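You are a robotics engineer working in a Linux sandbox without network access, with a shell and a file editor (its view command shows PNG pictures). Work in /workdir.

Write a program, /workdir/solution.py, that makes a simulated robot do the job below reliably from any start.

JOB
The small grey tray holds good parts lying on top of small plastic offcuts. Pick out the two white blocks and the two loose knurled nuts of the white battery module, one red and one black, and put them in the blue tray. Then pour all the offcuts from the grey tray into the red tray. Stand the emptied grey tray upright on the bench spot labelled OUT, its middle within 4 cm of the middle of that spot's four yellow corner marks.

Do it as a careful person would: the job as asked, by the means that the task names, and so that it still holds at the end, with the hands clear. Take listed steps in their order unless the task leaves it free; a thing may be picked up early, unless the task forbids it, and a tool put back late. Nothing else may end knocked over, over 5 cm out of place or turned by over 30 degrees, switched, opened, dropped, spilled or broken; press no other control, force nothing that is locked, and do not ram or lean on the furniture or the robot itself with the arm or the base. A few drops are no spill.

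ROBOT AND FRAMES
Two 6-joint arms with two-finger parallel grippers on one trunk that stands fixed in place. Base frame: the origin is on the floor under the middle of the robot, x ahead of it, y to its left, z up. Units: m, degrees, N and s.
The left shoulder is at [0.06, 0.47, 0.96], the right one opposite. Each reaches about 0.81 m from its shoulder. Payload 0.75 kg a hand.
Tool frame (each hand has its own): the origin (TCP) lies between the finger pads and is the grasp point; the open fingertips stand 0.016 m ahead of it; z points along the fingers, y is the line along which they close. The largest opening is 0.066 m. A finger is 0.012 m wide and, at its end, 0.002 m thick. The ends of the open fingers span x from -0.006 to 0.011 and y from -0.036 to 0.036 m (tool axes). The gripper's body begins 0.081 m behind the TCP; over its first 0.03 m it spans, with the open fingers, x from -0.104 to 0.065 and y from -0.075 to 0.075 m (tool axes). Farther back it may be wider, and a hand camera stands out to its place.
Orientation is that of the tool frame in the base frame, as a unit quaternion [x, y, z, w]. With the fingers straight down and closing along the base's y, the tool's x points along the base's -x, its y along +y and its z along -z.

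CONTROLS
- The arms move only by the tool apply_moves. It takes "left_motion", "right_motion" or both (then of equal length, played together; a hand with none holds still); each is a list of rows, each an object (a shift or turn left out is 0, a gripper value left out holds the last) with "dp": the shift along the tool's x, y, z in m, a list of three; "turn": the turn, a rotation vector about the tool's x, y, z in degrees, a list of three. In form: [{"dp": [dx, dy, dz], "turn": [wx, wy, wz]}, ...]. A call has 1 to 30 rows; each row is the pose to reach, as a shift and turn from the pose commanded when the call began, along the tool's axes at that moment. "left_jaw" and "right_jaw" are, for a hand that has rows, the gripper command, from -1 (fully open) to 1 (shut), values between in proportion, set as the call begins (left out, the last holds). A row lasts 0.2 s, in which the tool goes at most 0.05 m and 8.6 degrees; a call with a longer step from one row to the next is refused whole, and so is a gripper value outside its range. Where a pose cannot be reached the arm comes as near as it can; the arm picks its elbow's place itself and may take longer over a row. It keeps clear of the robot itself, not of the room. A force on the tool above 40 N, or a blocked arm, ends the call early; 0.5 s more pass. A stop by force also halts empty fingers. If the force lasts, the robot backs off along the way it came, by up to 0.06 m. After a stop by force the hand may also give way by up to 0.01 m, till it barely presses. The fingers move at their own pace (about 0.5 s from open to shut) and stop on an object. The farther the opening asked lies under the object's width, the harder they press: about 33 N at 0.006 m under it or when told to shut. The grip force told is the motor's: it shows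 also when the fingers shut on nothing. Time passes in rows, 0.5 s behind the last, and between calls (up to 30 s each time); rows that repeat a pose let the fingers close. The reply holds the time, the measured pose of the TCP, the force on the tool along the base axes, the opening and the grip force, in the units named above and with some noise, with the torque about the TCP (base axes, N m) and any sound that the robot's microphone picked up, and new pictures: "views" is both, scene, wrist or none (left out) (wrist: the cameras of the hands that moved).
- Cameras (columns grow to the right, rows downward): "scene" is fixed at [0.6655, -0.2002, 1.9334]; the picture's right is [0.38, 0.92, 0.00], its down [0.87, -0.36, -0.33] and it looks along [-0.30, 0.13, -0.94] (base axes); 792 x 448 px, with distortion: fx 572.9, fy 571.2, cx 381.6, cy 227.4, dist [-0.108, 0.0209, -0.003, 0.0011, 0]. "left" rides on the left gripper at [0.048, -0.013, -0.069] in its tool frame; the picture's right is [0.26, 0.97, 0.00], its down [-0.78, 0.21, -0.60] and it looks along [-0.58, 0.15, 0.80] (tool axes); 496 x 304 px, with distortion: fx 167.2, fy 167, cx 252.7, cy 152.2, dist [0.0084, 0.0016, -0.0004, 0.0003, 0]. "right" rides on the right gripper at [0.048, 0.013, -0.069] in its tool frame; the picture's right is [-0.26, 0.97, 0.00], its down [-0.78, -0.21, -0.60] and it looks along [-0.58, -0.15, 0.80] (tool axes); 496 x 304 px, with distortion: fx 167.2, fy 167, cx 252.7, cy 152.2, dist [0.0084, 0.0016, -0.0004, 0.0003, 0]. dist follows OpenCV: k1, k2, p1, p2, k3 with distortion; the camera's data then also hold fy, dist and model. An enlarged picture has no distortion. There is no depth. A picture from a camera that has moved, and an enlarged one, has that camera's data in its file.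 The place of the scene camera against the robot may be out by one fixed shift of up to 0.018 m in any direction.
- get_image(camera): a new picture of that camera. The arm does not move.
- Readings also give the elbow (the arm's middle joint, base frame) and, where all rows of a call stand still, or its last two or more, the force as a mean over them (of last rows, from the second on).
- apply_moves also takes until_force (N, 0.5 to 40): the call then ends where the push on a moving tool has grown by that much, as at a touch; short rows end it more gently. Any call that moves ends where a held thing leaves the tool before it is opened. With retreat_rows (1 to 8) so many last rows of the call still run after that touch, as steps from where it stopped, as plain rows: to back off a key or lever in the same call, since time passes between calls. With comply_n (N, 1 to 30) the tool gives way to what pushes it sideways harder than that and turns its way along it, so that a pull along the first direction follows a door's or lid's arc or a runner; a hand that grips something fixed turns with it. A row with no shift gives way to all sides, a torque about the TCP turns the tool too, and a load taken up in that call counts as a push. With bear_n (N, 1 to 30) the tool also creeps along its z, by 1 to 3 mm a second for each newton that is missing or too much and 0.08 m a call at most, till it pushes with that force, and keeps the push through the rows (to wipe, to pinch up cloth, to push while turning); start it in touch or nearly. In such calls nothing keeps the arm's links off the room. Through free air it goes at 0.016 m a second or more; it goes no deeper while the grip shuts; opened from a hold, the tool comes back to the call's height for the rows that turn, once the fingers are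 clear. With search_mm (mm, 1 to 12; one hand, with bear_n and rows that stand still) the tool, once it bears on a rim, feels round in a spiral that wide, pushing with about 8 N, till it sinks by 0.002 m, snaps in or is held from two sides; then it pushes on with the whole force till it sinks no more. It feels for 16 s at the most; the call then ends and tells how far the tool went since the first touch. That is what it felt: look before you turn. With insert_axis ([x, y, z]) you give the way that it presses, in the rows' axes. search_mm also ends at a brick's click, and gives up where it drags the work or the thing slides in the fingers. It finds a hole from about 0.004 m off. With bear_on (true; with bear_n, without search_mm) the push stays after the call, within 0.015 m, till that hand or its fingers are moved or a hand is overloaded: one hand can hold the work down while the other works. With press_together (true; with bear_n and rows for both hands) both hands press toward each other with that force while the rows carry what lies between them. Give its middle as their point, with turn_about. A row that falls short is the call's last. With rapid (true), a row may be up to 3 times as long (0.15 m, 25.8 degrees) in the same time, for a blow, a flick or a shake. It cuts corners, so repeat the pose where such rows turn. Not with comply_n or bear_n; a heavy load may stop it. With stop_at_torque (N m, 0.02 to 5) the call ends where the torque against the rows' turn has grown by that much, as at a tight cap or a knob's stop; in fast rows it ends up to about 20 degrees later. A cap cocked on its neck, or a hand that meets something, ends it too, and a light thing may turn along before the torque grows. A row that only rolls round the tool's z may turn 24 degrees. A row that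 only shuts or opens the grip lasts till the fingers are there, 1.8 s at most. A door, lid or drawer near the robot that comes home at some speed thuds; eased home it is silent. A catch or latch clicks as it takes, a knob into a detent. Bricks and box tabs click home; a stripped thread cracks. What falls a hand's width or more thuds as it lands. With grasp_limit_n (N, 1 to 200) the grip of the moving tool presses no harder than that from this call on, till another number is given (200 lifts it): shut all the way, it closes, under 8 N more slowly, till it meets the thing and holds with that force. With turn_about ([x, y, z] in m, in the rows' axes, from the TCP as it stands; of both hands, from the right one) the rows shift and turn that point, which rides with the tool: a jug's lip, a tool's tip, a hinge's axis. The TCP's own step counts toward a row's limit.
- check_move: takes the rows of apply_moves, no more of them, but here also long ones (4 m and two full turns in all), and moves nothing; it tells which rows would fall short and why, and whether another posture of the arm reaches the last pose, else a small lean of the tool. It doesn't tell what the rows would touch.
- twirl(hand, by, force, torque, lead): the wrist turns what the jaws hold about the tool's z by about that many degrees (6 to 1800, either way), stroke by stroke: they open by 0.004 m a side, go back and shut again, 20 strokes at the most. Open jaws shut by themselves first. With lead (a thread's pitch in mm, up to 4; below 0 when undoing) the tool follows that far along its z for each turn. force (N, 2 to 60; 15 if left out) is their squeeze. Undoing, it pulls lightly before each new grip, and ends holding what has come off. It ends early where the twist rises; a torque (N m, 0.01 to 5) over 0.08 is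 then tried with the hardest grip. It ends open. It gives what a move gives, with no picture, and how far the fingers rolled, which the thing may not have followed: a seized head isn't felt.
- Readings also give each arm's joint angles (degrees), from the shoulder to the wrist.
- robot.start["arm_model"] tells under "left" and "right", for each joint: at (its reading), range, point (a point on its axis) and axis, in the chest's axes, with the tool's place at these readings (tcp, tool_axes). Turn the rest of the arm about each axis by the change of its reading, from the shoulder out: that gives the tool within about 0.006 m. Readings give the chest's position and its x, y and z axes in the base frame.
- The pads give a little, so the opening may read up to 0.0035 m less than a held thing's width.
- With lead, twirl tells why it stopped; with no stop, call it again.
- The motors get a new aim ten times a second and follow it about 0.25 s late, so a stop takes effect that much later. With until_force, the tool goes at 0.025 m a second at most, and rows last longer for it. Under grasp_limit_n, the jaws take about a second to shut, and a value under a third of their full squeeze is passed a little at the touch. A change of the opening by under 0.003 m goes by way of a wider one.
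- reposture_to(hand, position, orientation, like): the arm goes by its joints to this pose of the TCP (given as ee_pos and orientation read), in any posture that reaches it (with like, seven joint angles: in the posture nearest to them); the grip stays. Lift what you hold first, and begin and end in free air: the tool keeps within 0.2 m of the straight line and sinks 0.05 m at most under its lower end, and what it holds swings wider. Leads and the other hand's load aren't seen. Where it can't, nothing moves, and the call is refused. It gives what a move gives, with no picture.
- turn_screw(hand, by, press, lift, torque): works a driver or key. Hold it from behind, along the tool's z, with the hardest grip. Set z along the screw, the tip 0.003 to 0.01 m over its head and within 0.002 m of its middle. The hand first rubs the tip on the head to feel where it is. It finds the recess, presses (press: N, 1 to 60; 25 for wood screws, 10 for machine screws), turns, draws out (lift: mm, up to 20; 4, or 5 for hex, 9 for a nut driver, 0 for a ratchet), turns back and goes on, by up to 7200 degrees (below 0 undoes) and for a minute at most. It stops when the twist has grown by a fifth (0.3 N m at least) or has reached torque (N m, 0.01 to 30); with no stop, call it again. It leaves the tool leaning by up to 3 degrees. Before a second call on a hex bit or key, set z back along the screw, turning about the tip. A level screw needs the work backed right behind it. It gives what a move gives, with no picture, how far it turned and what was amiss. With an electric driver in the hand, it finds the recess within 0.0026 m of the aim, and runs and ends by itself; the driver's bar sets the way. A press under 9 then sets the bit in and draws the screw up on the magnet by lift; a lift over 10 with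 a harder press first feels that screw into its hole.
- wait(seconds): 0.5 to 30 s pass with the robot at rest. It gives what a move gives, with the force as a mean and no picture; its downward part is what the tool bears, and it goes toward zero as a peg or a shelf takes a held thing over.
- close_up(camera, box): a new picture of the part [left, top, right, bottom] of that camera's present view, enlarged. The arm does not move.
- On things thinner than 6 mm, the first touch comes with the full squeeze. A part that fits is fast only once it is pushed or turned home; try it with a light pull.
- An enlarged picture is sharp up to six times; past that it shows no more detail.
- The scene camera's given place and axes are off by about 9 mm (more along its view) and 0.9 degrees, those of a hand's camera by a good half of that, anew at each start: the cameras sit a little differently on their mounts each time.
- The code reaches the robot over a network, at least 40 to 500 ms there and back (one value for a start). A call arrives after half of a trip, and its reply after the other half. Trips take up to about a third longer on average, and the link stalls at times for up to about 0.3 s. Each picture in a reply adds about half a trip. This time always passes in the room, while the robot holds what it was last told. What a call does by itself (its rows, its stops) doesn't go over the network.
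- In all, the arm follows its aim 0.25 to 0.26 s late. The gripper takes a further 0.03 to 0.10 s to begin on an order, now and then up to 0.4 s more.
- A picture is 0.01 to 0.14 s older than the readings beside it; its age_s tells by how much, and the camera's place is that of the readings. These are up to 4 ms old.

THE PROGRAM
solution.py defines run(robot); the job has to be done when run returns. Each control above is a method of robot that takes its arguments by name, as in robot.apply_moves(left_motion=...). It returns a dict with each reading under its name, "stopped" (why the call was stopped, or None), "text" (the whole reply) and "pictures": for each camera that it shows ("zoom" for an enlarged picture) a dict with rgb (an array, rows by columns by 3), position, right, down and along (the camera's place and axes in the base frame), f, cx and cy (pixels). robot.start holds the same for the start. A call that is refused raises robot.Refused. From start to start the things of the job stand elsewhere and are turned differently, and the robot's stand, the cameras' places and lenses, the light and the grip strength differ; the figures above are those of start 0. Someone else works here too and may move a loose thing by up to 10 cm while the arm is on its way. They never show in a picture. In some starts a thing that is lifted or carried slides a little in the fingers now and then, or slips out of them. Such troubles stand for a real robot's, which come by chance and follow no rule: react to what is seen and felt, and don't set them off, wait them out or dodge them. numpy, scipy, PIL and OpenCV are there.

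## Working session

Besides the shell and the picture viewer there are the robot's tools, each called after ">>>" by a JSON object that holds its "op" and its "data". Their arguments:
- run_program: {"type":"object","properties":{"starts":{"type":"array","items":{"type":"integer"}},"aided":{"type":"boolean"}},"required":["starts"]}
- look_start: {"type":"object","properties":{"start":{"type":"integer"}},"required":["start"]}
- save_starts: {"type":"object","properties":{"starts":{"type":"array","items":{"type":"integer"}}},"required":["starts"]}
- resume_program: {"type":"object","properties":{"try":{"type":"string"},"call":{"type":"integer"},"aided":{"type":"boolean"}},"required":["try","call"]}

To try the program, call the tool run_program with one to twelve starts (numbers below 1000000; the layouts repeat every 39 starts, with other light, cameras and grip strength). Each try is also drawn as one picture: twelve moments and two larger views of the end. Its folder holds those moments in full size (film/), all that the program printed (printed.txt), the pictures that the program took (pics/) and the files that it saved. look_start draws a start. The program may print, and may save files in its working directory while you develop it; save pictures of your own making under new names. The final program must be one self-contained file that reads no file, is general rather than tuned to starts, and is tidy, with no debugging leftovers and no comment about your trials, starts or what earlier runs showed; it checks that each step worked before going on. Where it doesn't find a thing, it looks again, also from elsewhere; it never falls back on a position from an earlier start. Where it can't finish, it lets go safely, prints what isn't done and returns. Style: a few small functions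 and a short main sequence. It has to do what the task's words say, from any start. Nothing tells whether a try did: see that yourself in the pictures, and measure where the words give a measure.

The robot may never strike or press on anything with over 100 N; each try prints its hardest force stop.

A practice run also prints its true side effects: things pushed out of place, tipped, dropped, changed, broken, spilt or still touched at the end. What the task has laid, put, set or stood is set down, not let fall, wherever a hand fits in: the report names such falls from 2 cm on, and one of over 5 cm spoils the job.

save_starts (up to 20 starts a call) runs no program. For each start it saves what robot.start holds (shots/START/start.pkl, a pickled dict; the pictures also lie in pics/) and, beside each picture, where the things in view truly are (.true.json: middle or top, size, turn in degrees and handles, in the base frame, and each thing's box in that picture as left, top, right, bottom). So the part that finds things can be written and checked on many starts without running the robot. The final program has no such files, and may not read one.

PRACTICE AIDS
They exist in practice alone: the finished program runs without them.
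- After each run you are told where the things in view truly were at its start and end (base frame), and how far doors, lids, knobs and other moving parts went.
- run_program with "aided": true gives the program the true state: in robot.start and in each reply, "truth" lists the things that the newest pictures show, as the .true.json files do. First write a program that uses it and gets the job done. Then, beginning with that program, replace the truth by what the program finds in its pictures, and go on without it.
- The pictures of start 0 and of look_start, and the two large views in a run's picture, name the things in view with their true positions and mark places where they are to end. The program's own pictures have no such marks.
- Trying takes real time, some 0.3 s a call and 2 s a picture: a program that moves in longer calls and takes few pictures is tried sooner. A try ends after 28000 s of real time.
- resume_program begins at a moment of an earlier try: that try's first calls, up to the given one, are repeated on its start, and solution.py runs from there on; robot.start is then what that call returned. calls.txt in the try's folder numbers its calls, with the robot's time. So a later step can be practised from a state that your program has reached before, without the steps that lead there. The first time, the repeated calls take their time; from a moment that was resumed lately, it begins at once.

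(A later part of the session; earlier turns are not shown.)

```bash
cd /workdir; sed -n 420,830p dev/main.py
```

```text
    way = np.r_[0, np.linalg.norm(np.diff(flat[ring], axis=0), axis=1).cumsum()]
    weighted = np.c_[points[ring], np.ones(len(ring))] / rays[ring, 2:]
    spread = np.transpose([np.interp(np.linspace(0, way[-1], count + 1), way, c) for c in weighted.T])
    spread = spread[:, :3] / spread[:, 3:]
    return np.stack([spread[:-1], spread[1:]], 1)


def fit_mount(view, opening):
    """The hand camera's pose in the tool frame, from the fingers' outline in its view."""
    segments = []
    for side in (1, -1):
        corner = lambda *which: finger_point(side, opening, *which)
        for line in (np.linspace(corner(0.035, 1, 1), corner(0.002, 1, 1), 7),
                     np.linspace(corner(0, 1, 0), corner(0, 0, 0), 5)[1:4],
                     np.linspace(corner(0.002, 0, 0), corner(0.035, 0, 0), 7)):
            segments.append(np.stack([line[:-1], line[1:]][::-side], 1))
    segments, dark = np.concatenate(segments), view.cue("dark")
    shifts = np.array(list(product(np.arange(-0.018, 0.0181, 0.0015), repeat=3)))
    ends = view.pixels(segments - shifts[:, None, None])
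    out = (ends[:, :, 1] - ends[:, :, 0])[..., ::-1] * (1, -1)
    out *= 3 / np.linalg.norm(out, axis=-1, keepdims=True)
    score = np.nan_to_num(sample(dark, ends.mean(2) - out) - sample(dark, ends.mean(2) + out)).clip(-0.5, 0.7)
    mount = lambda x: pose(view.camera[:3, 3] + x[:3], turn(x[3:], 1) @ view.camera[:3, :3])
    x, _, matched, _ = fit_edges(dark, lambda _: lambda x: view.pixels(segments, mount(x)),
                                 np.r_[shifts[score.mean(1).argmax()], 0, 0, 0],
                                 np.diag(np.repeat([0.02, 0.5], 3) ** -2.0), (5, 3, 2, 2, 2), 0.08)
    return mount(x) if matched.mean() > 0.6 else None


# ---------------------------------------------------------------- the arm

class Arm:
    """One arm, moved to true poses: it allows for its joints' lag and for errors in their readings."""

    def __init__(self, robot, side):
        self.robot, self.side, self.sign = robot, side, 1 if side == "left" else -1
        self.shoulder = np.array([0.06, 0.47 * self.sign, 0.96])
        self.mirror = np.array([-self.sign, 1, 1, -self.sign, 1, -self.sign])
        self.offsets, self.doubt = np.zeros(6), None
        self.lag, self.way = LAG.copy(), np.ones(6, int)
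        self.rest = pose(self.shoulder + (0.19, 0.15 * self.sign, 0.19), aim(38 * self.sign))
        self.mount = None
        # The thing in the fingers as it lay when gripped, its pose and points in the tool frame, its width.
        self.held = self.hold = self.load = self.width = None
        self.note(robot.start)
        self.aimed = self.joints - LAG.mean(0)

    def forward(self, q):
        upper, lower = [spin(q[0]) @ pitch(a) for a in (q[1] + ELBOW_BEND, q[1] + q[2])]
        axes = lower @ spin(q[3]) @ pitch(q[4]) @ spin(q[5])
        return pose(self.shoulder + UPPER_ARM * upper[:, 2] + FOREARM * lower[:, 2] + HAND * axes[:, 2], axes)

    def inverse(self, tool, like=(0, 0, 0, 0, 60, 0)):
        wrist = tool[:3, 3] - HAND * tool[:3, 2] - self.shoulder
        span, like = np.linalg.norm(wrist), np.array(like[3:])
        angle = lambda a, b, c: np.degrees(np.arccos(np.clip((a * a + b * b - c * c) / (2 * a * b), -1, 1)))
        lean = np.degrees(np.arccos(wrist[2] / span)) - angle(UPPER_ARM, span, FOREARM)
        bend = 180 - angle(UPPER_ARM, FOREARM, span)
        rest = (spin(bearing(wrist)) @ pitch(lean + bend)).T @ tool[:3, :3]
        euler = np.array([bearing(rest[:, 2]), np.degrees(np.arccos(rest[2, 2].clip(-1, 1))),
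                          bearing(rest[2] * (-1, 1, 0))])
        change = min(wrap(euler - like), wrap(euler * (1, -1, 1) + (180, 0, 180) - like),
                     key=lambda c: abs(c).sum())
        return np.r_[bearing(wrist), lean - ELBOW_BEND, bend + ELBOW_BEND, like + change]

    def trace(self, path, like=None, slack=0, jerk=30):
        """The joint angles along a path, or None if it is out of reach or jerks the wrist round."""
        angles = []
        for tool in path:
            q = self.inverse(tool) if like is None else self.inverse(tool, like)
            if (q < LIMITS[0] - slack * SLACK[0]).any() or (q > LIMITS[1] + slack * SLACK[1]).any():
                return None
            if angles and abs(q - like).max() > jerk:
                return None
            angles.append(like := q)
        return angles

    def reaches(self, *poses):
        return all(self.trace([tool]) for tool in poses)

    def easiest(self, poses):
        """The first pose within reach that leaves the elbow well bent, else the last one within reach."""
        choice = None
        for tool in poses:
            if angles := self.trace([tool]):
                choice = tool
                if angles[0][2] > EASY_ELBOW:
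                    break
        return choice

    def outward(self, place):
        return bearing(place - self.shoulder)

    def leaned(self, tool, angle):
        """A pose with its fingers swung towards the shoulder by an angle."""
        return pose(tool[:3, 3], turn(spin(self.outward(tool[:3, 3]))[:, 1], angle) @ tool[:3, :3])

    def note(self, reply):
        self.reply, self.opening = reply, reply[f"{self.side}_width"]
        self.read = pose(reply[f"{self.side}_ee_pos"],
                         Rotation.from_quat(reply[f"{self.side}_orientation"]).as_matrix())
        self.joints = self.inverse(self.read, np.delete(reply[f"{self.side}_joint angles"], 2) * self.mirror)

    @property
    def angles(self):
        return self.joints + self.offsets

    @property
    def tool(self):
        return self.forward(self.angles)

    def order(self, control, **arguments):
        try:
            self.note(control(**arguments))
        except self.robot.Refused as refusal:
            raise Trouble(f"a move is refused: {refusal}")

    def jump(self, tool, like=None):
        """Go through free air by the joints; this also fixes the pose that later rows start from."""
        q = (self.inverse(tool) if like is None else self.inverse(tool, like)) - self.offsets
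        way = (q > self.joints).astype(int)
        aimed = q - self.lag[way, range(6)]
        target = self.forward(aimed)
        self.order(self.robot.reposture_to, hand=self.side, position=target[:3, 3].tolist(),
                   orientation=Rotation.from_matrix(target[:3, :3]).as_quat().tolist(),
                   like=np.insert(aimed * self.mirror, 2, 0).tolist())
        self.way, self.aimed = way, aimed

    def commands(self, path):
        """The aims that bring the lagging joints along a path of true joint angles."""
        extreme, aims = self.joints, []
        bias = (self.joints - self.aimed - self.lag[self.way, range(6)]).clip(-0.8, 0.8)
        for q in np.subtract(path, self.offsets):
            onward = (q - extreme) * (2 * self.way - 1)
            self.way = np.where(onward < -0.12, 1 - self.way, self.way)
            extreme = np.where((onward > 0) | (onward < -0.12), q, extreme)
            aims.append(q - self.lag[self.way, range(6)] - bias * np.exp(-abs(q - self.joints) / 10))
        return aims

    def play(self, path, opening=None):
        """Send commanded poses as rows, in as many calls as it takes. Tells whether all were played."""
        jaw = {} if opening is None else {f"{self.side}_jaw": 1 - 2 * min(opening, JAW) / JAW}
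        for first in range(0, len(path), 16):
            start, rows = self.forward(self.aimed), path[first:first + 16]
            motion = [dict(zip(("dp", "turn"), (v.tolist() for v in difference(start, row)))) for row in rows]
            self.order(self.robot.apply_moves, **{f"{self.side}_motion": motion}, **jaw)
            stopped, self.aimed = self.reply["stopped"], self.inverse(rows[-1], self.angles)
            if stopped:
                self.jump(raised(self.tool, 0.015), self.angles)
            if self.held and not self.holds():
                raise Trouble(f"the {self.held.name} has slipped out")
            if stopped:
                return False
        return True

    def move(self, *poses, opening=None, step=0.03, angle=6.5):
        for attempt in range(3):
            line = straight([self.tool, *poses], step / (1 + attempt), angle / (1 + attempt))
            path = self.trace(line, self.angles, slack=2, jerk=50)
            if path is None:
                raise Trouble("a move is out of reach")
            aims = [self.forward(q) for q in (self.aimed, *self.commands(path))]
            if self.play(straight(aims, 0.048, 7.2), opening):
                surprise = (self.joints - self.aimed - self.lag[self.way, range(6)]).clip(-0.8, 0.8)
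                self.lag[self.way, range(6)] += 0.25 * surprise
                self.lag = self.lag.clip(LAG - 1.2, LAG + 1.2)
                return
            # With the elbow nearly straight, friction alone can read as a stopping force.
            if self.angles[2] > EASY_ELBOW + 8:
                break
            poses = line[np.argmin([abs(q - self.angles).sum() for q in path]):]
        raise Trouble("a move was stopped")

    def lower(self, tool):
        """Come down on a pose slowly, taking out the last error just above it."""
        self.move(raised(tool, 0.007), step=0.012)
        if self.tool[2, 3] > tool[2, 3] + 0.019:
            raise Trouble("something is in the way of the fingers")
        self.move(tool, step=0.005)

    def grip(self, opening):
        if not self.play([self.forward(self.aimed)] * 2, opening):
            raise Trouble("the fingers were stopped")

    def grasp(self, thing, least, most):
        """Shut the fingers, and check by their opening that they hold the thing."""
        self.grip(0)
        if not least < self.opening < most:
            raise Trouble(f"the fingers have not closed on the {thing.name}")
        self.held, self.hold, self.width = thing, np.linalg.inv(self.tool) @ thing.frame, self.opening
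        self.load = moved(self.hold, thing.corners())

    def holds(self):
        return self.held is not None and self.opening > 0.5 * self.width

    def overlook(self, place, distance, heading):
        """Put the hand camera this far from a place, leaning the hand no more than reach asks for."""
        ahead = np.array([0.048 - 0.26 * distance, 0, 0.966 * distance - 0.069])
        tool = self.easiest(self.leaned(pose(place, aim(heading)), -lean) @ pose(-ahead, np.eye(3))
                            for lean in range(0, 61, 5))
        if tool is None:
            raise Trouble("the place is too far to look at")
        return tool

    def view(self, points=None):
        """A new picture from the hand, enlarged around the points if any, without fingers and load."""
        if points is None:
            picture = self.robot.get_image(camera=self.side)["pictures"][self.side]
        else:
            box = View(self.robot.start["pictures"][self.side], self.tool @ self.mount).zoom_box(points)
            picture = self.robot.close_up(camera=self.side, box=box)["pictures"]["zoom"]
        view = View(picture, self.tool @ self.mount)
        for own in (fingers(self.opening, [1]), fingers(self.opening, [-1]), self.load):
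            if own is not None:
                view.hide(moved(self.tool, own))
        return view

    def calibrate(self):
        """Find the camera's mount; the brighter of two views leaves only the fingers dark."""
        before = self.robot.start["pictures"][self.side]["rgb"]
        picture = self.robot.get_image(camera=self.side)["pictures"][self.side]
        given = np.linalg.inv(self.read) @ camera_of(picture)
        self.mount = fit_mount(View({**picture, "rgb": np.maximum(before, picture["rgb"])}, given), self.opening)
        if self.mount is None:
            raise Trouble("the fingers' outline is not clear in the hand camera")
        levers = np.transpose([self.forward(self.joints + d)[:3, 3] - self.read[:3, 3] for d in np.eye(6)])
        self.doubt = np.linalg.inv(np.eye(6) / 1.6 ** 2 + levers.T @ levers / 0.005 ** 2)

    def fit_tray(self, view, tray, leeway, reaches):
        """Fit the tray's place and the joints' offsets to its outline. Returns the tray or None."""
        hull = tray.hull()
        frame = lambda x: pose((*x[6:8], BENCH), spin(x[8]))
        camera = lambda x: np.linalg.inv(frame(x)) @ self.forward(self.joints + x[:6]) @ self.mount

        def model(near):
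            segments = silhouette(hull, camera(near)[:3, 3])
            return lambda x: view.pixels(segments, camera(x))

        information = np.diag(np.r_[np.zeros(6), (leeway * np.array([1, 1, 500])) ** -2])
        information[:6, :6] = np.linalg.inv(self.doubt + np.eye(6) * 0.12 ** 2)
        cue, least = ("olive", 0.008) if tray.kind == "grey" else (tray.kind, 0.2)
        x, information, matched, seen = fit_edges(view.cue(cue), model, np.r_[self.offsets, tray.place[:2], tray.yaw],
                                                  information, reaches, least)
        if matched.sum() < max(8, 0.65 * seen.sum()) or apart(x[6:8], tray.place[:2]) > 3 * leeway:
            return None
        self.offsets, self.doubt = x[:6], np.linalg.inv(information)[:6, :6]
        view.camera = self.tool @ self.mount
        return Box(tray.kind, x[6:8], x[8])


# ---------------------------------------------------------------- the bench

class Bench:
    """What is known of the things on the bench, and how much room they leave."""

    def __init__(self, robot):
        self.robot, self.shift = robot, np.zeros(3)
        self.trays, self.spot, self.clutter = {}, None, None
        self.sorted, self.dropped_at, self.taken, self.delivered = [], [], Counter(), Counter()
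        self.poured, self.setbacks, self.failed_grasps = False, 0, []

    def view(self, points=None):
        """A new picture from the scene camera, enlarged around the points if any."""
        corrected = lambda picture: View(picture, pose(self.shift, np.eye(3)) @ camera_of(picture))
        if points is None:
            return corrected(self.robot.get_image(camera="scene")["pictures"]["scene"])
        box = corrected(self.robot.start["pictures"]["scene"]).zoom_box(points)
        return corrected(self.robot.close_up(camera="scene", box=box)["pictures"]["zoom"])

    def discover(self, view):
        """Search a whole view for the trays and the spot. Tells whether all are known now."""
        for kind in {"red", "blue", "grey"} - set(self.trays):
            bonus = (lambda places: red_speck_near(view, places)) if kind == "grey" else None
            if tray := find_tray(view, kind, *TRAY_AREA, bonus=bonus):
                self.trays[kind] = tray
        if self.spot is None:
            self.spot = find_spot(view, (0.6, 0), (0.25, 0.6))
        return len(self.trays) == 3 and self.spot is not None

    def look_for(self, kind):
        """Where the scene camera shows a tray now; the known tray itself if it has not left its place."""
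        old = self.trays[kind]
        near = lambda places: 0.1 * (apart(places, old.place) < 0.022) - 0.3 * apart(places, old.place)
        new = find_tray(self.view(), kind, *TRAY_AREA, old.yaw, near) or old
        return new if apart(new.place, old.place) > 0.022 or abs(new.yaw - old.yaw) > 12 else old

    def map_clutter(self, view):
        """Map the distance to the robot's base and to all large outlines beyond the trays."""
        places = grid((0.5, 0), (0.5, 1.0), 0.004, BENCH)
        for tray in self.trays.values():
            view.hide(moved(tray.frame, tray.corners()))
        image = view.at(view.log, places)
        unseen = cv2.dilate(np.isnan(image[..., 0]).astype("u1"), disc(7)) > 0
        edges = cv2.Canny((np.nan_to_num(image) * 45).astype("u1"), 14, 24) * ~unseen
        edges[places[..., 0] < np.mean([tray.place[0] for tray in self.trays.values()]) + 0.04] = 0
        edges[cv2.dilate((view.at(view.cue("yellow"), places) > 0.15).astype("u1"), disc(5)) > 0] = 0
        _, labels, stats, _ = cv2.connectedComponentsWithStats(cv2.dilate(edges, disc(5)))
        solid = (edges > 0) & (stats[labels, 2:4].max(-1) > 21) | (places[..., 0] < 0.17)
        self.clutter = cv2.distanceTransform((~solid).astype("u1"), cv2.DIST_L2, 5) * 0.004

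    def to_clutter(self, points):
        cells = np.round(((points - self.shift)[..., :2] - (0, -1.0)) / 0.004).astype(int).clip(0, (250, 500))
        return self.clutter[cells[..., 0], cells[..., 1]]

    def sorted_parts(self):
        blue = self.trays["blue"]
        return [Box(kind, moved(blue.frame, place), blue.yaw + yaw, FLOOR) for kind, place, yaw in self.sorted]

    def note_sorted(self, parts):
        blue = self.trays["blue"]
        self.sorted = [(part.kind, moved(np.linalg.inv(blue.frame), part.place), part.yaw - blue.yaw) for part in parts]

    def note_left(self, thing):
        """Note where the hand has left a thing, or lost it."""
        self.dropped_at.append(thing.place)
        if thing.kind == "grey":
            self.trays["grey"] = thing
        elif self.tray_at(thing.place) is self.trays["blue"]:
            self.note_sorted([*self.sorted_parts(), thing])

    def tray_at(self, place):
        return next((tray for tray in self.trays.values() if tray.outside(place) < 0), None)

    def room(self, tool, opening, boxes, within=None):
        """The least gap between the hand and the clutter or these boxes.

        The fingers may go into any tray; below its rim they must not leave the one that they are within.
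        """
        tips = fingers(opening)
        points = moved(tool, np.r_[tips, BODY])
        gaps = np.maximum(self.to_clutter(points), points[:, 2] - CLUTTER_TOP)
        for box in boxes:
            aside = box.outside(points)
            if box.kind not in GOOD_PARTS:
                inside = -aside[:len(tips)] - WALL
                aside[:len(tips)] = inside if box is within else np.maximum(aside[:len(tips)], inside)
            gaps = np.minimum(gaps, np.maximum(aside, points[:, 2] - box.top))
        return min(gaps[:len(tips)].min(), gaps[len(tips):].min() - 0.003)

    def flying(self, tool, load, margin=0.014):
        """The lowest pose above or below this one in which hand and load clear all that is under them."""
        points = moved(tool, np.r_[BODY, load])
        ground = np.where(self.to_clutter(points) < 0.02, CLUTTER_TOP, BENCH + 0.006)
        for box in (*self.trays.values(), *self.sorted_parts()):
            ground = np.maximum(ground, box.top * (box.outside(points) < 0.022))
        return raised(tool, (ground + margin - points[:, 2]).max())

    def route(self, path, load, extra):
        """These poses, raised into an arch that clears all under it, with an extra that fades near its end."""
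        extras = [extra * min(1, apart(tool[:3, 3], path[-1][:3, 3]) / 0.1) for tool in path]
        heights = np.maximum([height_of(tool) for tool in path],
                             np.add([height_of(self.flying(tool, load)) for tool in path], extras))
        for _ in range(300):
            heights[1:-1] = np.maximum(heights[1:-1], (heights[2:] + heights[:-2]) / 2)
        return [raised(tool, height - tool[2, 3]) for tool, height in zip(path, heights)]


# ---------------------------------------------------------------- plans

def best(options):
    """The last item of the option whose first item, its cost, is least; None without options."""
    return min(options, key=lambda option: option[0], default=(None,))[-1]


def plan_grasp(bench, arm, part, others):
    """The pose, opening and width to take a part with; where room is short, the fingers may brush past."""
    block, tray, options = part.kind == "block", bench.tray_at(part.place), []
    # A hand that must lean to reach the blue tray grasps leaning, so that the part comes down flatter.
    lean = np.interp(apart(bench.trays["blue"].place, arm.shoulder), (0.6 if block else 0.7, 0.76), (0, 25))
    headings = part.yaw + np.arange(0, 360, 90) if block else bench.trays["grey"].yaw + np.arange(0, 360, 15)
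    for heading, tilt, off in product(headings, range(-30, 41, 10), (0, 0.004, -0.004)):
        axes, swing = aim(heading, tilt), abs(wrap(heading - arm.outward(part.place)))
        touch = part.place + spin(heading) @ (off, 0, 0.0115 if block else 0.0085)
        tool = pose(touch - axes @ (PAD - UP * 0.004), axes)
        if swing > 120 or not arm.reaches(tool, raised(tool, 0.05)):
            continue
        width = part.size[int(abs(wrap(heading - part.yaw, 180)) < 45)]
        failures = sum(failed[:3, 1] @ tool[:3, 1] > 0.9 for failed in bench.failed_grasps)
        cost = 5e-5 * abs(tilt - lean) + 5e-6 * swing + 0.1 * width + 0.6 * abs(off) + 0.002 * failures
        for spare in (0.0025, 0.004, 0.0055, 0.007):
            room = min(spare, bench.room(tool, width + 2 * spare, [*bench.trays.values(), *others], tray))
            if room > -0.004:
                options.append((cost - room - 0.1 * spare, (tool, width + 2 * spare, width)))
    return best(options)


def rest_at(bench, arm, place, others):
    """The most upright pose that rests the load at this place of the blue tray's floor, if there is room."""
    lowest = np.r_[arm.load, fingers(arm.opening)[:4] + UP * 0.002]
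    leans = [aim(arm.outward(place), tilt) for tilt in range(0, 51, 5)]
    tools = [pose(place - axes @ arm.load.mean(0), axes) for axes in leans]
    tool = arm.easiest(raised(tool, FLOOR + 0.002 - moved(tool, lowest)[:, 2].min()) for tool in tools)
    if tool is None or not arm.trace([bench.flying(tool, lowest, 0.022)], slack=1):
        return None
    blue, load = bench.trays["blue"], moved(tool, arm.load)
    gaps = [-blue.outside(load).max() - WALL, *(part.outside(load).min() for part in others)]
    room = bench.room(tool, arm.opening + RELEASE, [*bench.trays.values(), *others], blue)
    return tool if min(gaps) > 0.005 and room > 0.002 else None


def pack(patches, shoulder):
    """As many of the (place, pose) patches as can take a part each, the outermost first."""
    middle, packed = np.mean([place for place, _ in patches], 0), []
    for place, tool in sorted(patches, key=lambda patch: -2 * apart(patch[0], shoulder) - apart(patch[0], middle)):
        if all(apart(place, other) > 0.042 for other, _ in packed):
            packed.append((place, tool))
    return packed


def plan_drop(bench, arm, to_come):
    """The pose that sets the load in the blue tray, as near at hand as leaves room for the parts to come."""
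```

```bash
cd /workdir; sed -n 830,1231p dev/main.py
```

```text
    """The pose that sets the load in the blue tray, as near at hand as leaves room for the parts to come."""
    blue, others = bench.trays["blue"], bench.sorted_parts()
    spacing = lambda place: min([0.046, *(apart(place, part.place) for part in others)])
    effort = lambda place: (apart(place, bench.trays["grey"].place) + 3 * max(0.55, apart(place, arm.shoulder))
                            + 6 * max(-0.04, blue.outside(place)) - 6 * spacing(place))
    places = moved(blue.frame, grid((0, 0), np.divide(blue.size[:2], 2) - 0.022, 0.0075, 0).reshape(-1, 3))
    free = []
    for place in sorted(places, key=effort):
        if (tool := rest_at(bench, arm, place, others)) is not None:
            free.append((place, tool))
            if len(pack(free, arm.shoulder)) > to_come:
                break
    if free:
        return pack(free, arm.shoulder)[0][1]
    crowded = (rest_at(bench, arm, place, []) for place in sorted(places, key=spacing, reverse=True))
    return next((tool for tool in crowded if tool is not None), None)


def pour_path(bench, hold, target, heading, rise, roll, count):
    """Roll the held tray over, its lowest corner as close above the target as the hand allows."""
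    size, load = SIZES["grey"], moved(hold, Box("grey", (0, 0), 0).corners())
    tilt = np.degrees(np.arccos(-hold[2, 2]))
    down = -(aim(heading, tilt + rise, roll) @ hold[:3, :3])[2]
    spout = np.r_[np.sign(down[:2]) * (np.divide(size[:2], 2) - 0.015), size[2] + 0.03]
    path = []
    for s in np.linspace(0, 1, count):
        axes = aim(heading, tilt + s * rise, s * roll)
        path.append(bench.flying(pose(target - axes @ moved(hold, spout * min(1, 1.6 * s)), axes), load, 0.018))
    return path


def plan_pour(bench, arm, tool, hold):
    """The cost and poses of the best pour into the red tray, from this pose with this hold."""
    red, options = bench.trays["red"], {}
    side, steep = -np.sign(hold[1, 3]), 50 - np.degrees(np.arccos(-hold[2, 2]))
    targets = grid((0, 0), (0.08, 0.027), 0.027, 0).reshape(-1, 3)
    for local, swing, (rise, roll) in product(targets, range(-90, 91, 15), ((42, 155), (52, 140))):
        target = moved(red.frame, local)
        shape = (target, arm.outward(target) + swing, rise + 2 * steep, side * roll)
        first, last = pour_path(bench, hold, *shape, 2)
        if arm.reaches(first) and arm.trace([last], slack=1):
            fall = moved(last @ hold, Box("grey", (0, 0), 0).corners())[:, 2].min() - FLOOR
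            around = abs(wrap(shape[1] - bearing(tool[:3, 2])))
            cost = 20 * fall + 25 * red.outside(target) + 4 * abs(local[0]) + around / 150
            options.setdefault((swing, roll), []).append((cost, shape))
    cheapest = lambda group: sorted(group, key=lambda option: option[0])
    for cost, shape in cheapest(option for group in options.values() for option in cheapest(group)[:2]):
        path = pour_path(bench, hold, *shape, 28)
        if arm.trace(path):
            return cost, path
    return None


def plan_stand(bench, arm, hold):
    """The cost and the pose of the best way to stand the held tray on the spot."""
    options = []
    for shift, yaw in product(grid((0, 0), 0.012, 0.012, 0).reshape(-1, 3), range(0, 360, 10)):
        tray = Box("grey", bench.spot + shift, yaw)
        tool = tray.frame @ np.linalg.inv(hold)
        if abs(wrap(bearing(tool[:3, 2]) - arm.outward(tray.place))) < 80 and arm.reaches(tool, raised(tool, 0.045)):
            room = min(bench.room(tool, PINCH_OPENING, [bench.trays["red"], bench.trays["blue"]]),
                       bench.to_clutter(moved(tray.frame, tray.corners())).min(), 0.03)
            if room > 0.003:
                cost = 40 * np.linalg.norm(shift) - 80 * room + abs(wrap(yaw - 90, 180)) / 60
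                options.append((cost, (cost, tool)))
    return best(options)


def plan_pinch(bench, arm, to_pour):
    """The pose that pinches a wall of the grey tray so that the rest of the job is within reach."""
    tray, options = bench.trays["grey"], []
    for side, way in product(range(4), (90, -90)):
        out = tray.yaw + 90 * side
        place = tray.place + spin(out) @ (tray.size[side % 2] / 2 - WALL / 2, 0.005 * np.sign(way), 0.036)
        tools = {tilt: pose(place, aim(out + way, tilt)) for tilt in (50, 43, 36)}
        rooms = {tilt: min(0.0025, bench.room(tool, PINCH_OPENING, bench.trays.values())) for tilt, tool in tools.items()}
        tilt = max(rooms, key=rooms.get)
        tool, hold = tools[tilt], np.linalg.inv(tools[tilt]) @ tray.frame
        if rooms[tilt] < 0 or abs(wrap(out + way - arm.outward(place))) > 80 or not arm.reaches(tool, raised(tool, 0.06)):
            continue
        stand = plan_stand(bench, arm, hold)
        pour = plan_pour(bench, arm, tool, hold) if to_pour else (0,)
        if pour and (stand or to_pour):
            options.append((pour[0] + (stand[0] if stand else 20) - 500 * rooms[tilt] + side % 2, tool))
    return best(options)


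# ---------------------------------------------------------------- steps

def travel(bench, arm, tool, opening=None):
    """Take the hand and its load to a pose, or as little above it as is safe."""
    load = fingers(opening or arm.opening) if arm.load is None else arm.load
    shift, twist = difference(arm.tool, tool)
    half_way = arm.tool @ pose(shift / 2, turn(twist, 0.5))
    other_way_round = [pose(half_way[:3, 3], spin(180) @ half_way[:3, :3])]
    # Dipping the fingers on the way keeps the wrist from stretching out, where it would whirl round.
    for via, extra, dip in product(([], other_way_round), (0.02, 0.01, 0), (0, 10, 20, 30, -10, -20)):
        line = [arm.tool, *straight([arm.tool, *via, tool], 0.025, 6)]
        dips = dip * np.sin(np.linspace(0, np.pi, len(line)))
        path = bench.route([arm.leaned(p, angle) for p, angle in zip(line, dips)], load, extra)
        if arm.trace(path, arm.angles, slack=2, jerk=42):
            return arm.move(*path, opening=opening if arm.load is None else None)
    raise Trouble("there is no way for the hand to its goal")


def let_go(bench, arm):
    """Open shut fingers a little and lift them clear; draw an outstretched arm in a little."""
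    if arm.held:
        frame = arm.tool @ arm.hold
        bench.note_left(Box(arm.held.kind, moved(arm.tool, arm.load.mean(0)), bearing(frame[:3, 0])))
    arm.held = arm.load = None
    if arm.reply[f"{arm.side}_grip_force"] > 1:
        arm.grip(arm.opening + RELEASE)
    clear = max(raised(arm.tool, 0.005), bench.flying(arm.tool, fingers(arm.opening), 0.024), key=height_of)
    drawn_in = pose(clear[:3, 3] - 0.02 * spin(arm.outward(clear[:3, 3]))[:, 0], clear[:3, :3])
    arm.move(*([clear] if arm.angles[2] > EASY_ELBOW else [clear, drawn_in]))


def set_down(bench, arm, tool):
    travel(bench, arm, raised(tool, 0.03))
    arm.lower(tool)
    let_go(bench, arm)


def survey(bench, arms):
    """Find the trays and the spot, from the hands too if the scene camera misses one."""
    for arm in arms:
        arm.jump(arm.rest)
    scene = bench.view()
    complete = bench.discover(scene) or bench.discover(bench.view())
    for arm, y in product(arms, (0.3, 0.0)):
        if not complete:
            place = np.array([0.5, y * arm.sign, BENCH])
            arm.jump(arm.overlook(place, 0.36, arm.outward(place)))
            picture = bench.robot.get_image(camera=arm.side)["pictures"][arm.side]
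            complete = bench.discover(View(picture, camera_of(picture)))
            arm.jump(arm.rest)
    if not complete:
        raise Trouble("the three trays and the spot are not all in sight")
    bench.map_clutter(scene)


def locate(bench, arm, kind, side=0):
    """Find a tray from above, wherever it is now; each new try looks from another side."""
    guess = bench.trays[kind]
    for attempt in range(5):
        outward, swing = arm.outward(guess.place), (0, 65, -65)[(side + attempt + bench.setbacks) % 3]
        heading = outward + wrap(guess.yaw - 90 - outward + swing, 180)
        travel(bench, arm, arm.overlook(guess.place, VIEW_FROM[kind] + 0.02 * attempt, heading), JAW)
        view = arm.view()
        found = find_tray(view, kind, guess.place, 0.14, guess.yaw)
        tray = found and arm.fit_tray(view, found, 0.02, (10, 6, 4, 3, 2.5))
        bench.trays[kind] = tray or bench.trays[kind]
        if tray and apart(tray.place, guess.place) < 0.2 * VIEW_FROM[kind]:
            return
        guess = tray or found or guess
        if not tray and attempt % 2:
            travel(bench, arm, arm.rest)
            guess = bench.look_for(kind)
    raise Trouble(f"the {kind} tray is not found again")


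def look_closely(bench, arm, kind):
    """Refine a tray's place and the arm's offsets in an enlarged view. Returns it and whether they fit."""
    old = bench.trays[kind]
    view = arm.view(moved(old.frame, old.corners() * 1.15))
    tray = arm.fit_tray(view, old, 0.004, (16, 10, 6, 4, 4))
    bench.trays[kind] = tray or old
    return view, tray is not None


def come_down(bench, arm, kind, plan, height, opening=None):
    """Lower the hand to a pose planned at a tray, after making sure that the tray has stayed in place."""
    stayed = False
    for _ in range(4):
        tool, before = plan(), bench.trays[kind]
        if tool is None:
            raise Trouble(f"there is no room or reach for the hand at the {before.name}")
        travel(bench, arm, raised(tool, height), opening)
        if look_closely(bench, arm, kind)[1] or stayed:
            return arm.lower(bench.trays[kind].frame @ np.linalg.inv(before.frame) @ tool)
        locate(bench, arm, kind)
        stayed = apart(bench.trays[kind].place, before.place) < 0.01
    raise Trouble(f"the {before.name} does not stay in place")


def parts_in(bench, arm, kind, side=0):
    """The good parts that lie in a tray, blocks first."""
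    locate(bench, arm, kind, side)
    view, tray = look_closely(bench, arm, kind)[0], bench.trays[kind]
    return [part for sort in GOOD_PARTS for part in find_parts(view, sort, tray.place, 0.6 * tray.size[0], tray)]


def offcuts_left(bench, arm):
    """Take the arm away and look into the grey tray with the scene camera."""
    travel(bench, arm, arm.rest)
    tray = bench.trays["grey"]
    view = bench.view(moved(tray.frame, tray.corners() * 1.6))
    tray = find_tray(view, "grey", tray.place, 0.024, tray.yaw)
    return tray is not None and is_littered(view, tray)


def strays(bench, arm, place):
    """The good parts that lie loose on the bench around a place."""
    place = np.r_[place[:2], BENCH]
    travel(bench, arm, arm.overlook(place, 0.28, arm.outward(place) + (0, 35, -35)[bench.setbacks % 3]), JAW)
    view = arm.view(grid(place, 0.16, 0.16, BENCH).reshape(-1, 3))
    for tray in bench.trays.values():
        view.hide(moved(tray.frame, tray.corners()))
    parts = [part for kind in GOOD_PARTS for part in find_parts(view, kind, place, 0.2)]
    return sorted((part for part in parts if bench.to_clutter(part.place) > 0.045),
                  key=lambda part: apart(part.place, place))


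def align(bench, arm):
    """Find the spot's marks from the hand, and bring the scene camera in line with that."""
    travel(bench, arm, arm.overlook(bench.spot, 0.28, arm.outward(bench.spot)))
    spot = find_spot(arm.view(), bench.spot, 0.06)
    if spot is not None:
        bench.shift += spot - bench.spot
        bench.spot = spot


def get_ready(bench, arm):
    """Bring the hand camera, the arm and the scene camera in line with each other."""
    grey = bench.trays["grey"]
    arm.jump(arm.overlook(grey.place, VIEW_FROM["grey"] + 0.04 * bench.setbacks, 25 * arm.sign * bench.setbacks))
    arm.calibrate()
    locate(bench, arm, "grey")
    align(bench, arm)
    return True


def still_missing(bench, arm):
    """The good parts that have not been taken, or that are not to be seen in the blue tray from any side."""
    sighted = Counter()
    for side in range(3):
        seen = [part for part in parts_in(bench, arm, "blue", side) if bench.taken[part.kind]]
        hidden = [old for old in bench.sorted_parts() if all(part.outside(old.place) > 0.01 for part in seen)]
        bench.note_sorted(seen + hidden)
        sighted |= Counter(part.kind for part in seen) & bench.taken
        if not (bench.delivered & GOOD_PARTS) - sighted:
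            break
    return GOOD_PARTS - sighted


def draw_out(bench, arm, part):
    """Draw a part away from the grey tray's walls, with the shut fingertips on its top."""
    tray = bench.trays["grey"]
    inward = tray.frame[:3, :2] @ -np.sign((part.place - tray.place) @ tray.frame[:3, :2])
    touch = part.place + 0.002 * inward + UP * (part.size[2] - 0.007)
    leans = [aim(arm.outward(touch), tilt) for tilt in range(0, 31, 10)]
    tool = arm.easiest(pose(touch - axes @ PAD, axes) for axes in leans)
    if tool is None:
        raise Trouble(f"the {part.name} is out of reach")
    travel(bench, arm, tool, 0)
    arm.lower(tool)
    arm.move(pose(0.014 * inward, np.eye(3)) @ tool, step=0.003)
    let_go(bench, arm)


def next_part(bench, arm, missing):
    """A missing part and the plan to take it, from the grey tray or else from the bench around."""
    for place in (None, *bench.dropped_at[-1:], bench.trays["grey"].place, bench.trays["blue"].place):
        parts = parts_in(bench, arm, "grey") if place is None else strays(bench, arm, place)
        wanted = [part for part in parts if missing[part.kind]]
        for part in wanted:
            if plan := plan_grasp(bench, arm, part, [other for other in parts if other is not part]):
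                return part, plan
        if wanted and place is None:
            draw_out(bench, arm, wanted[bench.setbacks % len(wanted)])
            raise Trouble("a part lay too close to the walls to be grasped")
    raise Trouble(f"no {' or '.join(missing)} is found where the fingers can take it")


def take(bench, arm, part, plan):
    """Grasp a part after a second look from just above it."""
    tool, opening, width = plan
    bench.failed_grasps.append(tool)
    travel(bench, arm, tool, opening)
    in_tray = bench.tray_at(part.place)
    view = look_closely(bench, arm, "grey")[0] if in_tray else arm.view(moved(part.frame, part.corners() * (4, 4, 1)))
    again = find_parts(view, part.kind, part.place, 0.04 if in_tray else 0.06, in_tray and bench.trays["grey"])
    seen = best((np.linalg.norm(new.place - part.place), new) for new in again)
    if seen is None or np.linalg.norm(seen.place - part.place) > (0.012 if in_tray else 0.025):
        raise Trouble(f"the {part.name} is not where it was seen")
    arm.lower(pose(seen.place - part.place, np.eye(3)) @ tool)
    arm.grasp(Box(part.kind, seen.place, part.yaw, part.place[2]), 0.01, width + 0.005)
    bench.taken[part.kind] += 1
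    arm.move(bench.flying(arm.tool, arm.load, 0.018))
    bench.failed_grasps.clear()


def sort_parts(bench, arm):
    """Move one more good part to the blue tray, or tell that all are seen there."""
    missing = still_missing(bench, arm)
    if missing:
        part, plan = next_part(bench, arm, missing)
        take(bench, arm, part, plan)
        come_down(bench, arm, "blue", lambda: plan_drop(bench, arm, sum(missing.values()) - 1), 0.03)
        bench.delivered[part.kind] += 1
        let_go(bench, arm)
    return not missing


def pinch(bench, arm, to_pour):
    """Pinch a wall of the grey tray."""
    come_down(bench, arm, "grey", lambda: plan_pinch(bench, arm, to_pour), 0, PINCH_OPENING)
    arm.grasp(bench.trays["grey"], 0.0008, 0.006)
    del bench.trays["grey"]


def pour(bench, arm):
    """Empty the held tray into the red one and turn it upright again."""
    for _ in range(3):
        plan = plan_pour(bench, arm, arm.tool, arm.hold)
        if plan is None:
            raise Trouble("the red tray is out of reach with this hold")
        path = plan[1]
        travel(bench, arm, path[0])
        before, bench.trays["red"] = bench.trays["red"], bench.look_for("red")
        if bench.trays["red"] is before:
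            break
    arm.move(*path)
    arm.move(*path[-2:-5:-1], *path[-3:])
    bench.poured = True
    arm.move(*path[::-1])


def clear_tray(bench, arm):
    """Pour the grey tray out and stand it on the spot, or tell that it is seen there empty."""
    if not bench.poured:
        locate(bench, arm, "red")
    locate(bench, arm, "grey")
    look_closely(bench, arm, "grey")
    full = not bench.poured or offcuts_left(bench, arm)
    if not full and np.linalg.norm(bench.trays["grey"].place - bench.spot) < 0.028:
        return True
    pinch(bench, arm, full)
    if full:
        pour(bench, arm)
    plan = plan_stand(bench, arm, arm.hold)
    if plan is None:
        raise Trouble("the spot is out of reach with this hold")
    set_down(bench, arm, plan[1])
    return False


def withdraw(bench, arm):
    travel(bench, arm, arm.rest)
    return True


def put_back(bench, arm):
    """Set what is held down where it was taken, or else as low as it goes here, and lift the hand clear."""
    with suppress(Trouble):
        if arm.holds():
            return set_down(bench, arm, arm.held.frame @ np.linalg.inv(arm.hold))
    with suppress(Trouble):
        if arm.holds():
            arm.move(min(arm.tool, bench.flying(arm.tool, arm.load, 0), key=height_of))
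    with suppress(Trouble):
        let_go(bench, arm)


def persist(step, bench, arm, rounds):
    """Repeat a step till it tells that its goal is reached; after trouble, put back what is held."""
    for _ in range(rounds):
        try:
            done = step(bench, arm)
            bench.setbacks = 0
            if done:
                return True
        except Trouble as trouble:
            print("Setback:", trouble)
            bench.setbacks += 1
            put_back(bench, arm)
    return False


def work(bench, arm):
    """Do the steps of the job in their order."""
    if not persist(get_ready, bench, arm, 4):
        raise Trouble("nothing is sorted or poured, as the hand camera can't be brought in line")
    if not persist(sort_parts, bench, arm, 18):
        print("Not done: not all good parts are seen in the blue tray")
        if GOOD_PARTS - bench.delivered:
            raise Trouble("nothing is poured, as a good part may still be in the grey tray")
    if not persist(clear_tray, bench, arm, 6):
        raise Trouble("the grey tray is not seen empty on the spot")


def run(robot):
    bench, arms, arm = Bench(robot), [Arm(robot, side) for side in ("left", "right")], None
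    try:
        survey(bench, arms)
        arm = arms[int(bench.trays["grey"].place[1] < 0)]
        work(bench, arm)
    except Trouble as trouble:
        print("Not done:", trouble)
    if arm and not persist(withdraw, bench, arm, 3):
        print("Not done: the arm is not back at rest")
```

```bash
cd /workdir; cat dev/ed.py; cat dev/t49.py; cat dev/ds.py; cat dev/build.sh; cat dev/tail.py; ls runs | tail -40
```

```text
s=open('/workdir/dev/main.py').read()
def rep(a,b,n=1):
    global s
    assert s.count(a)>=1,a
    s=s.replace(a,b) if n==0 else s.replace(a,b,n)
def between(a,b,new):
    global s
    i=s.index(a); j=s.index(b,i) if b else len(s)
    s=s[:i]+new+s[j:]
def save(): open('/workdir/dev/main.py','w').write(s)
from ds import *
import inspect
src=inspect.getsource(find_parts).replace("        if sharp and 0.4 <","        REC.append((blob['m00']/988,max(across,along),min(across,along),sharp))\n        if sharp and 0.4 <")
main.REC=REC=[]; exec(src,main.__dict__)
R={}
for run,it,v,tray in part_views('02*'):
    if 'block' not in it['kinds'] or not tray: continue
    REC.clear(); main.find_parts(v,'block',tray.place,.6*tray.size[0],tray)
    for r in REC:
        if r[3] and r[0]>.4: R.setdefault(tray.kind,[]).append((round(r[0],2),round(r[1]),round(r[2]),run[-8:],it['i']))
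for k,a in R.items():
    b=sorted(x for x in a if 'rt124' not in x[3]); print(k,len(b),np.percentile([x[0] for x in b],[0,5,50,95,99]),b[-5:],'len',sorted(x[1] for x in b)[-8:])
    print('  124:',sorted(x[:3] for x in a if 'rt124' in x[3])[::5])
import sys,glob,pickle; sys.path.insert(0,'/workdir/dev')
from main import *; import main; from mont import mont
TR=pickle.load(open('/workdir/dev/layouts.pkl','rb'))
def items(pattern='*'):
    for f in sorted(glob.glob(f'/workdir/dev/sets/{pattern}.pkl')):
        run=f.split('/')[-1][:-4]; n=int(run.split('start')[1]); start=pickle.load(open(f'/workdir/shots/{n%39}/start.pkl','rb'))
        for it in pickle.load(open(f,'rb')):
            class Rb: pass
            r=Rb(); r.start=start; arm=Arm(r,it['side'])
            for k in('joints','offsets','doubt','mount','opening'): setattr(arm,k,it[k])
            v=View(it['picture'],arm.tool@arm.mount)
            for side in (1,-1): v.hide(moved(arm.tool,fingers(arm.opening,[side])))
            yield run,it,arm,v,np.r_[TR[n%39]['scrap tray'][:2],BENCH]
def part_views(pattern='*'):
    for f in sorted(glob.glob(f'/workdir/dev/parts/{pattern}.pkl')):
        for it in pickle.load(open(f,'rb')):
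            v=View(it['picture'],it['camera']); v.log[np.unpackbits(it['mask'])[:v.log[...,0].size].reshape(v.log.shape[:2])>0]=np.nan
            yield f.split('/')[-1][:-4],it,v,it['tray'] and Box(*it['tray'])
cd /workdir; if [ "$1" = final ]; then cp dev/main.py solution.py; else cat dev/main.py dev/tail.py > solution.py; fi; python -c "import ast;ast.parse(open('/workdir/solution.py').read())"


# ---- development logging
import pickle as _pk, traceback as _tb, time as _time
np.set_printoptions(precision=1, suppress=True, linewidth=220)
_LOG, _LINES = [], []
def _say(*a):
    _LINES.append(' '.join(str(x) for x in a))
class _Rb:
    def __init__(s, r): s.r, s.start, s.Refused, s.clock = r, r.start, r.Refused, 0
    def __getattr__(s, n):
        def f(**k):
            o = getattr(s.r, n)(**k); s.clock = o.get('clock', s.clock); _LOG.append((n, k, o)); return o
        return f
def _wrap(owner, name, show):
    g = owner if isinstance(owner, dict) else None
    f = g[name] if g else getattr(owner, name)
    def w(*a, **k):
        t = _time.process_time()
        try: r = f(*a, **k)
        except Trouble as e:
            _say('#%d' % len(_LOG), name, 'TROUBLE', e); raise
        s = show(r, *a, **k)
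        if s is not None: _say('#%d' % len(_LOG), '%.0fs' % _R[0].clock, name, s, ('cpu %.1f' % (_time.process_time() - t)) * (_time.process_time() - t > 1.5))
        return r
    if g: g[name] = w
    else: setattr(owner, name, w)
_R = [None]
_bx = lambda b: 'None' if b is None else '%s%s%.0f' % (b.kind, b.place[:2] * 1e3, b.yaw)
_tl = lambda t: 'None' if t is None else '%s h%.0f t%.0f' % (t[:3, 3] * 1e3, bearing(t[:3, 2] - t[:3, 0]), np.degrees(np.arccos(np.clip(-t[2, 2], -1, 1))))
_err = lambda arm, t: 'err %s %s F%s' % ((arm.tool[:3, 3] - t[:3, 3]) * 1e3, difference(t, arm.tool)[1], np.round(arm.reply[arm.side + '_ft_force']).astype(int))
G = globals()
_wrap(Arm, 'move', lambda r, arm, *p, **k: _tl(p[-1]) + ' ' + _err(arm, p[-1]) + ' w%.1f' % (arm.opening * 1e3))
_wrap(Arm, 'jump', lambda r, arm, t, *a: _tl(t) + ' ' + _err(arm, t))
_wrap(Arm, 'grip', lambda r, arm, o: '%.1f -> %.1f %s' % (o * 1e3, arm.opening * 1e3, _tl(arm.tool)))
_wrap(Arm, 'calibrate', lambda r, arm: str(arm.mount[:3, 3] * 1e3))
_wrap(Arm, 'fit_tray', lambda r, arm, *a: _bx(r) + ' off %s' % arm.offsets)
_wrap(Bench, 'look_for', lambda r, b, k: '%s %s' % (r is not b.trays[k], _bx(r)))
_wrap(Bench, 'discover', lambda r, b, v: ' '.join(map(_bx, b.trays.values())) + ' spot %s' % (None if b.spot is None else b.spot[:2] * 1e3))
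_wrap(G, 'find_parts', lambda r, v, k, *a: ' '.join(map(_bx, r)) if r else None)
_wrap(G, 'align', lambda r, b, *a: 'shift %s spot %s' % (b.shift * 1e3, b.spot * 1e3))
_wrap(G, 'plan_grasp', lambda r, *a: 'None' if r is None else _tl(r[0]) + ' o%.0f' % (r[1] * 1e3))
_wrap(G, 'plan_drop', lambda r, *a: _tl(r))
_wrap(G, 'plan_pinch', lambda r, *a: _tl(r))
_wrap(G, 'let_go', lambda *a: '')
_wrap(G, 'look_closely', lambda *a: None)
_wrap(Arm, 'lower', lambda *a: None)
_wrap(Arm, 'play', lambda *a, **k: None)
_travel = travel
def travel(bench, arm, tool, opening=None):
    try: return _travel(bench, arm, tool, opening)
    except Trouble as e:
        _say('travel TROUBLE', e, _tl(arm.tool), arm.angles, '->', _tl(tool), arm.inverse(tool)); raise
_run = run
def run(robot):
    _R[0] = r = _Rb(robot)
    try: _run(r)
    except Exception: print(_tb.format_exc()[-900:])
    finally:
        open('log.txt', 'w').write('\n'.join(_LINES) + '\n')
        _pk.dump((robot.start, _LOG), open('log.pkl', 'wb'))
        print('calls', len(_LOG), 'clock', r.clock)
022_start61
022_start62
022_start63
023_start100
023_start101
023_start102
023_start103
023_start104
023_start105
023_start106
023_start107
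023_start108
023_start109
023_start110
023_start111
024_start112
024_start113
024_start114
024_start115
024_start116
024_start117
024_start118
024_start119
024_start120
024_start121
024_start122
024_start123
025_start39
025_start40
025_start42
025_start43
025_start45
026_start124
026_start125
026_start126
026_start127
026_start128
026_start129
026_start130
026_start131
```

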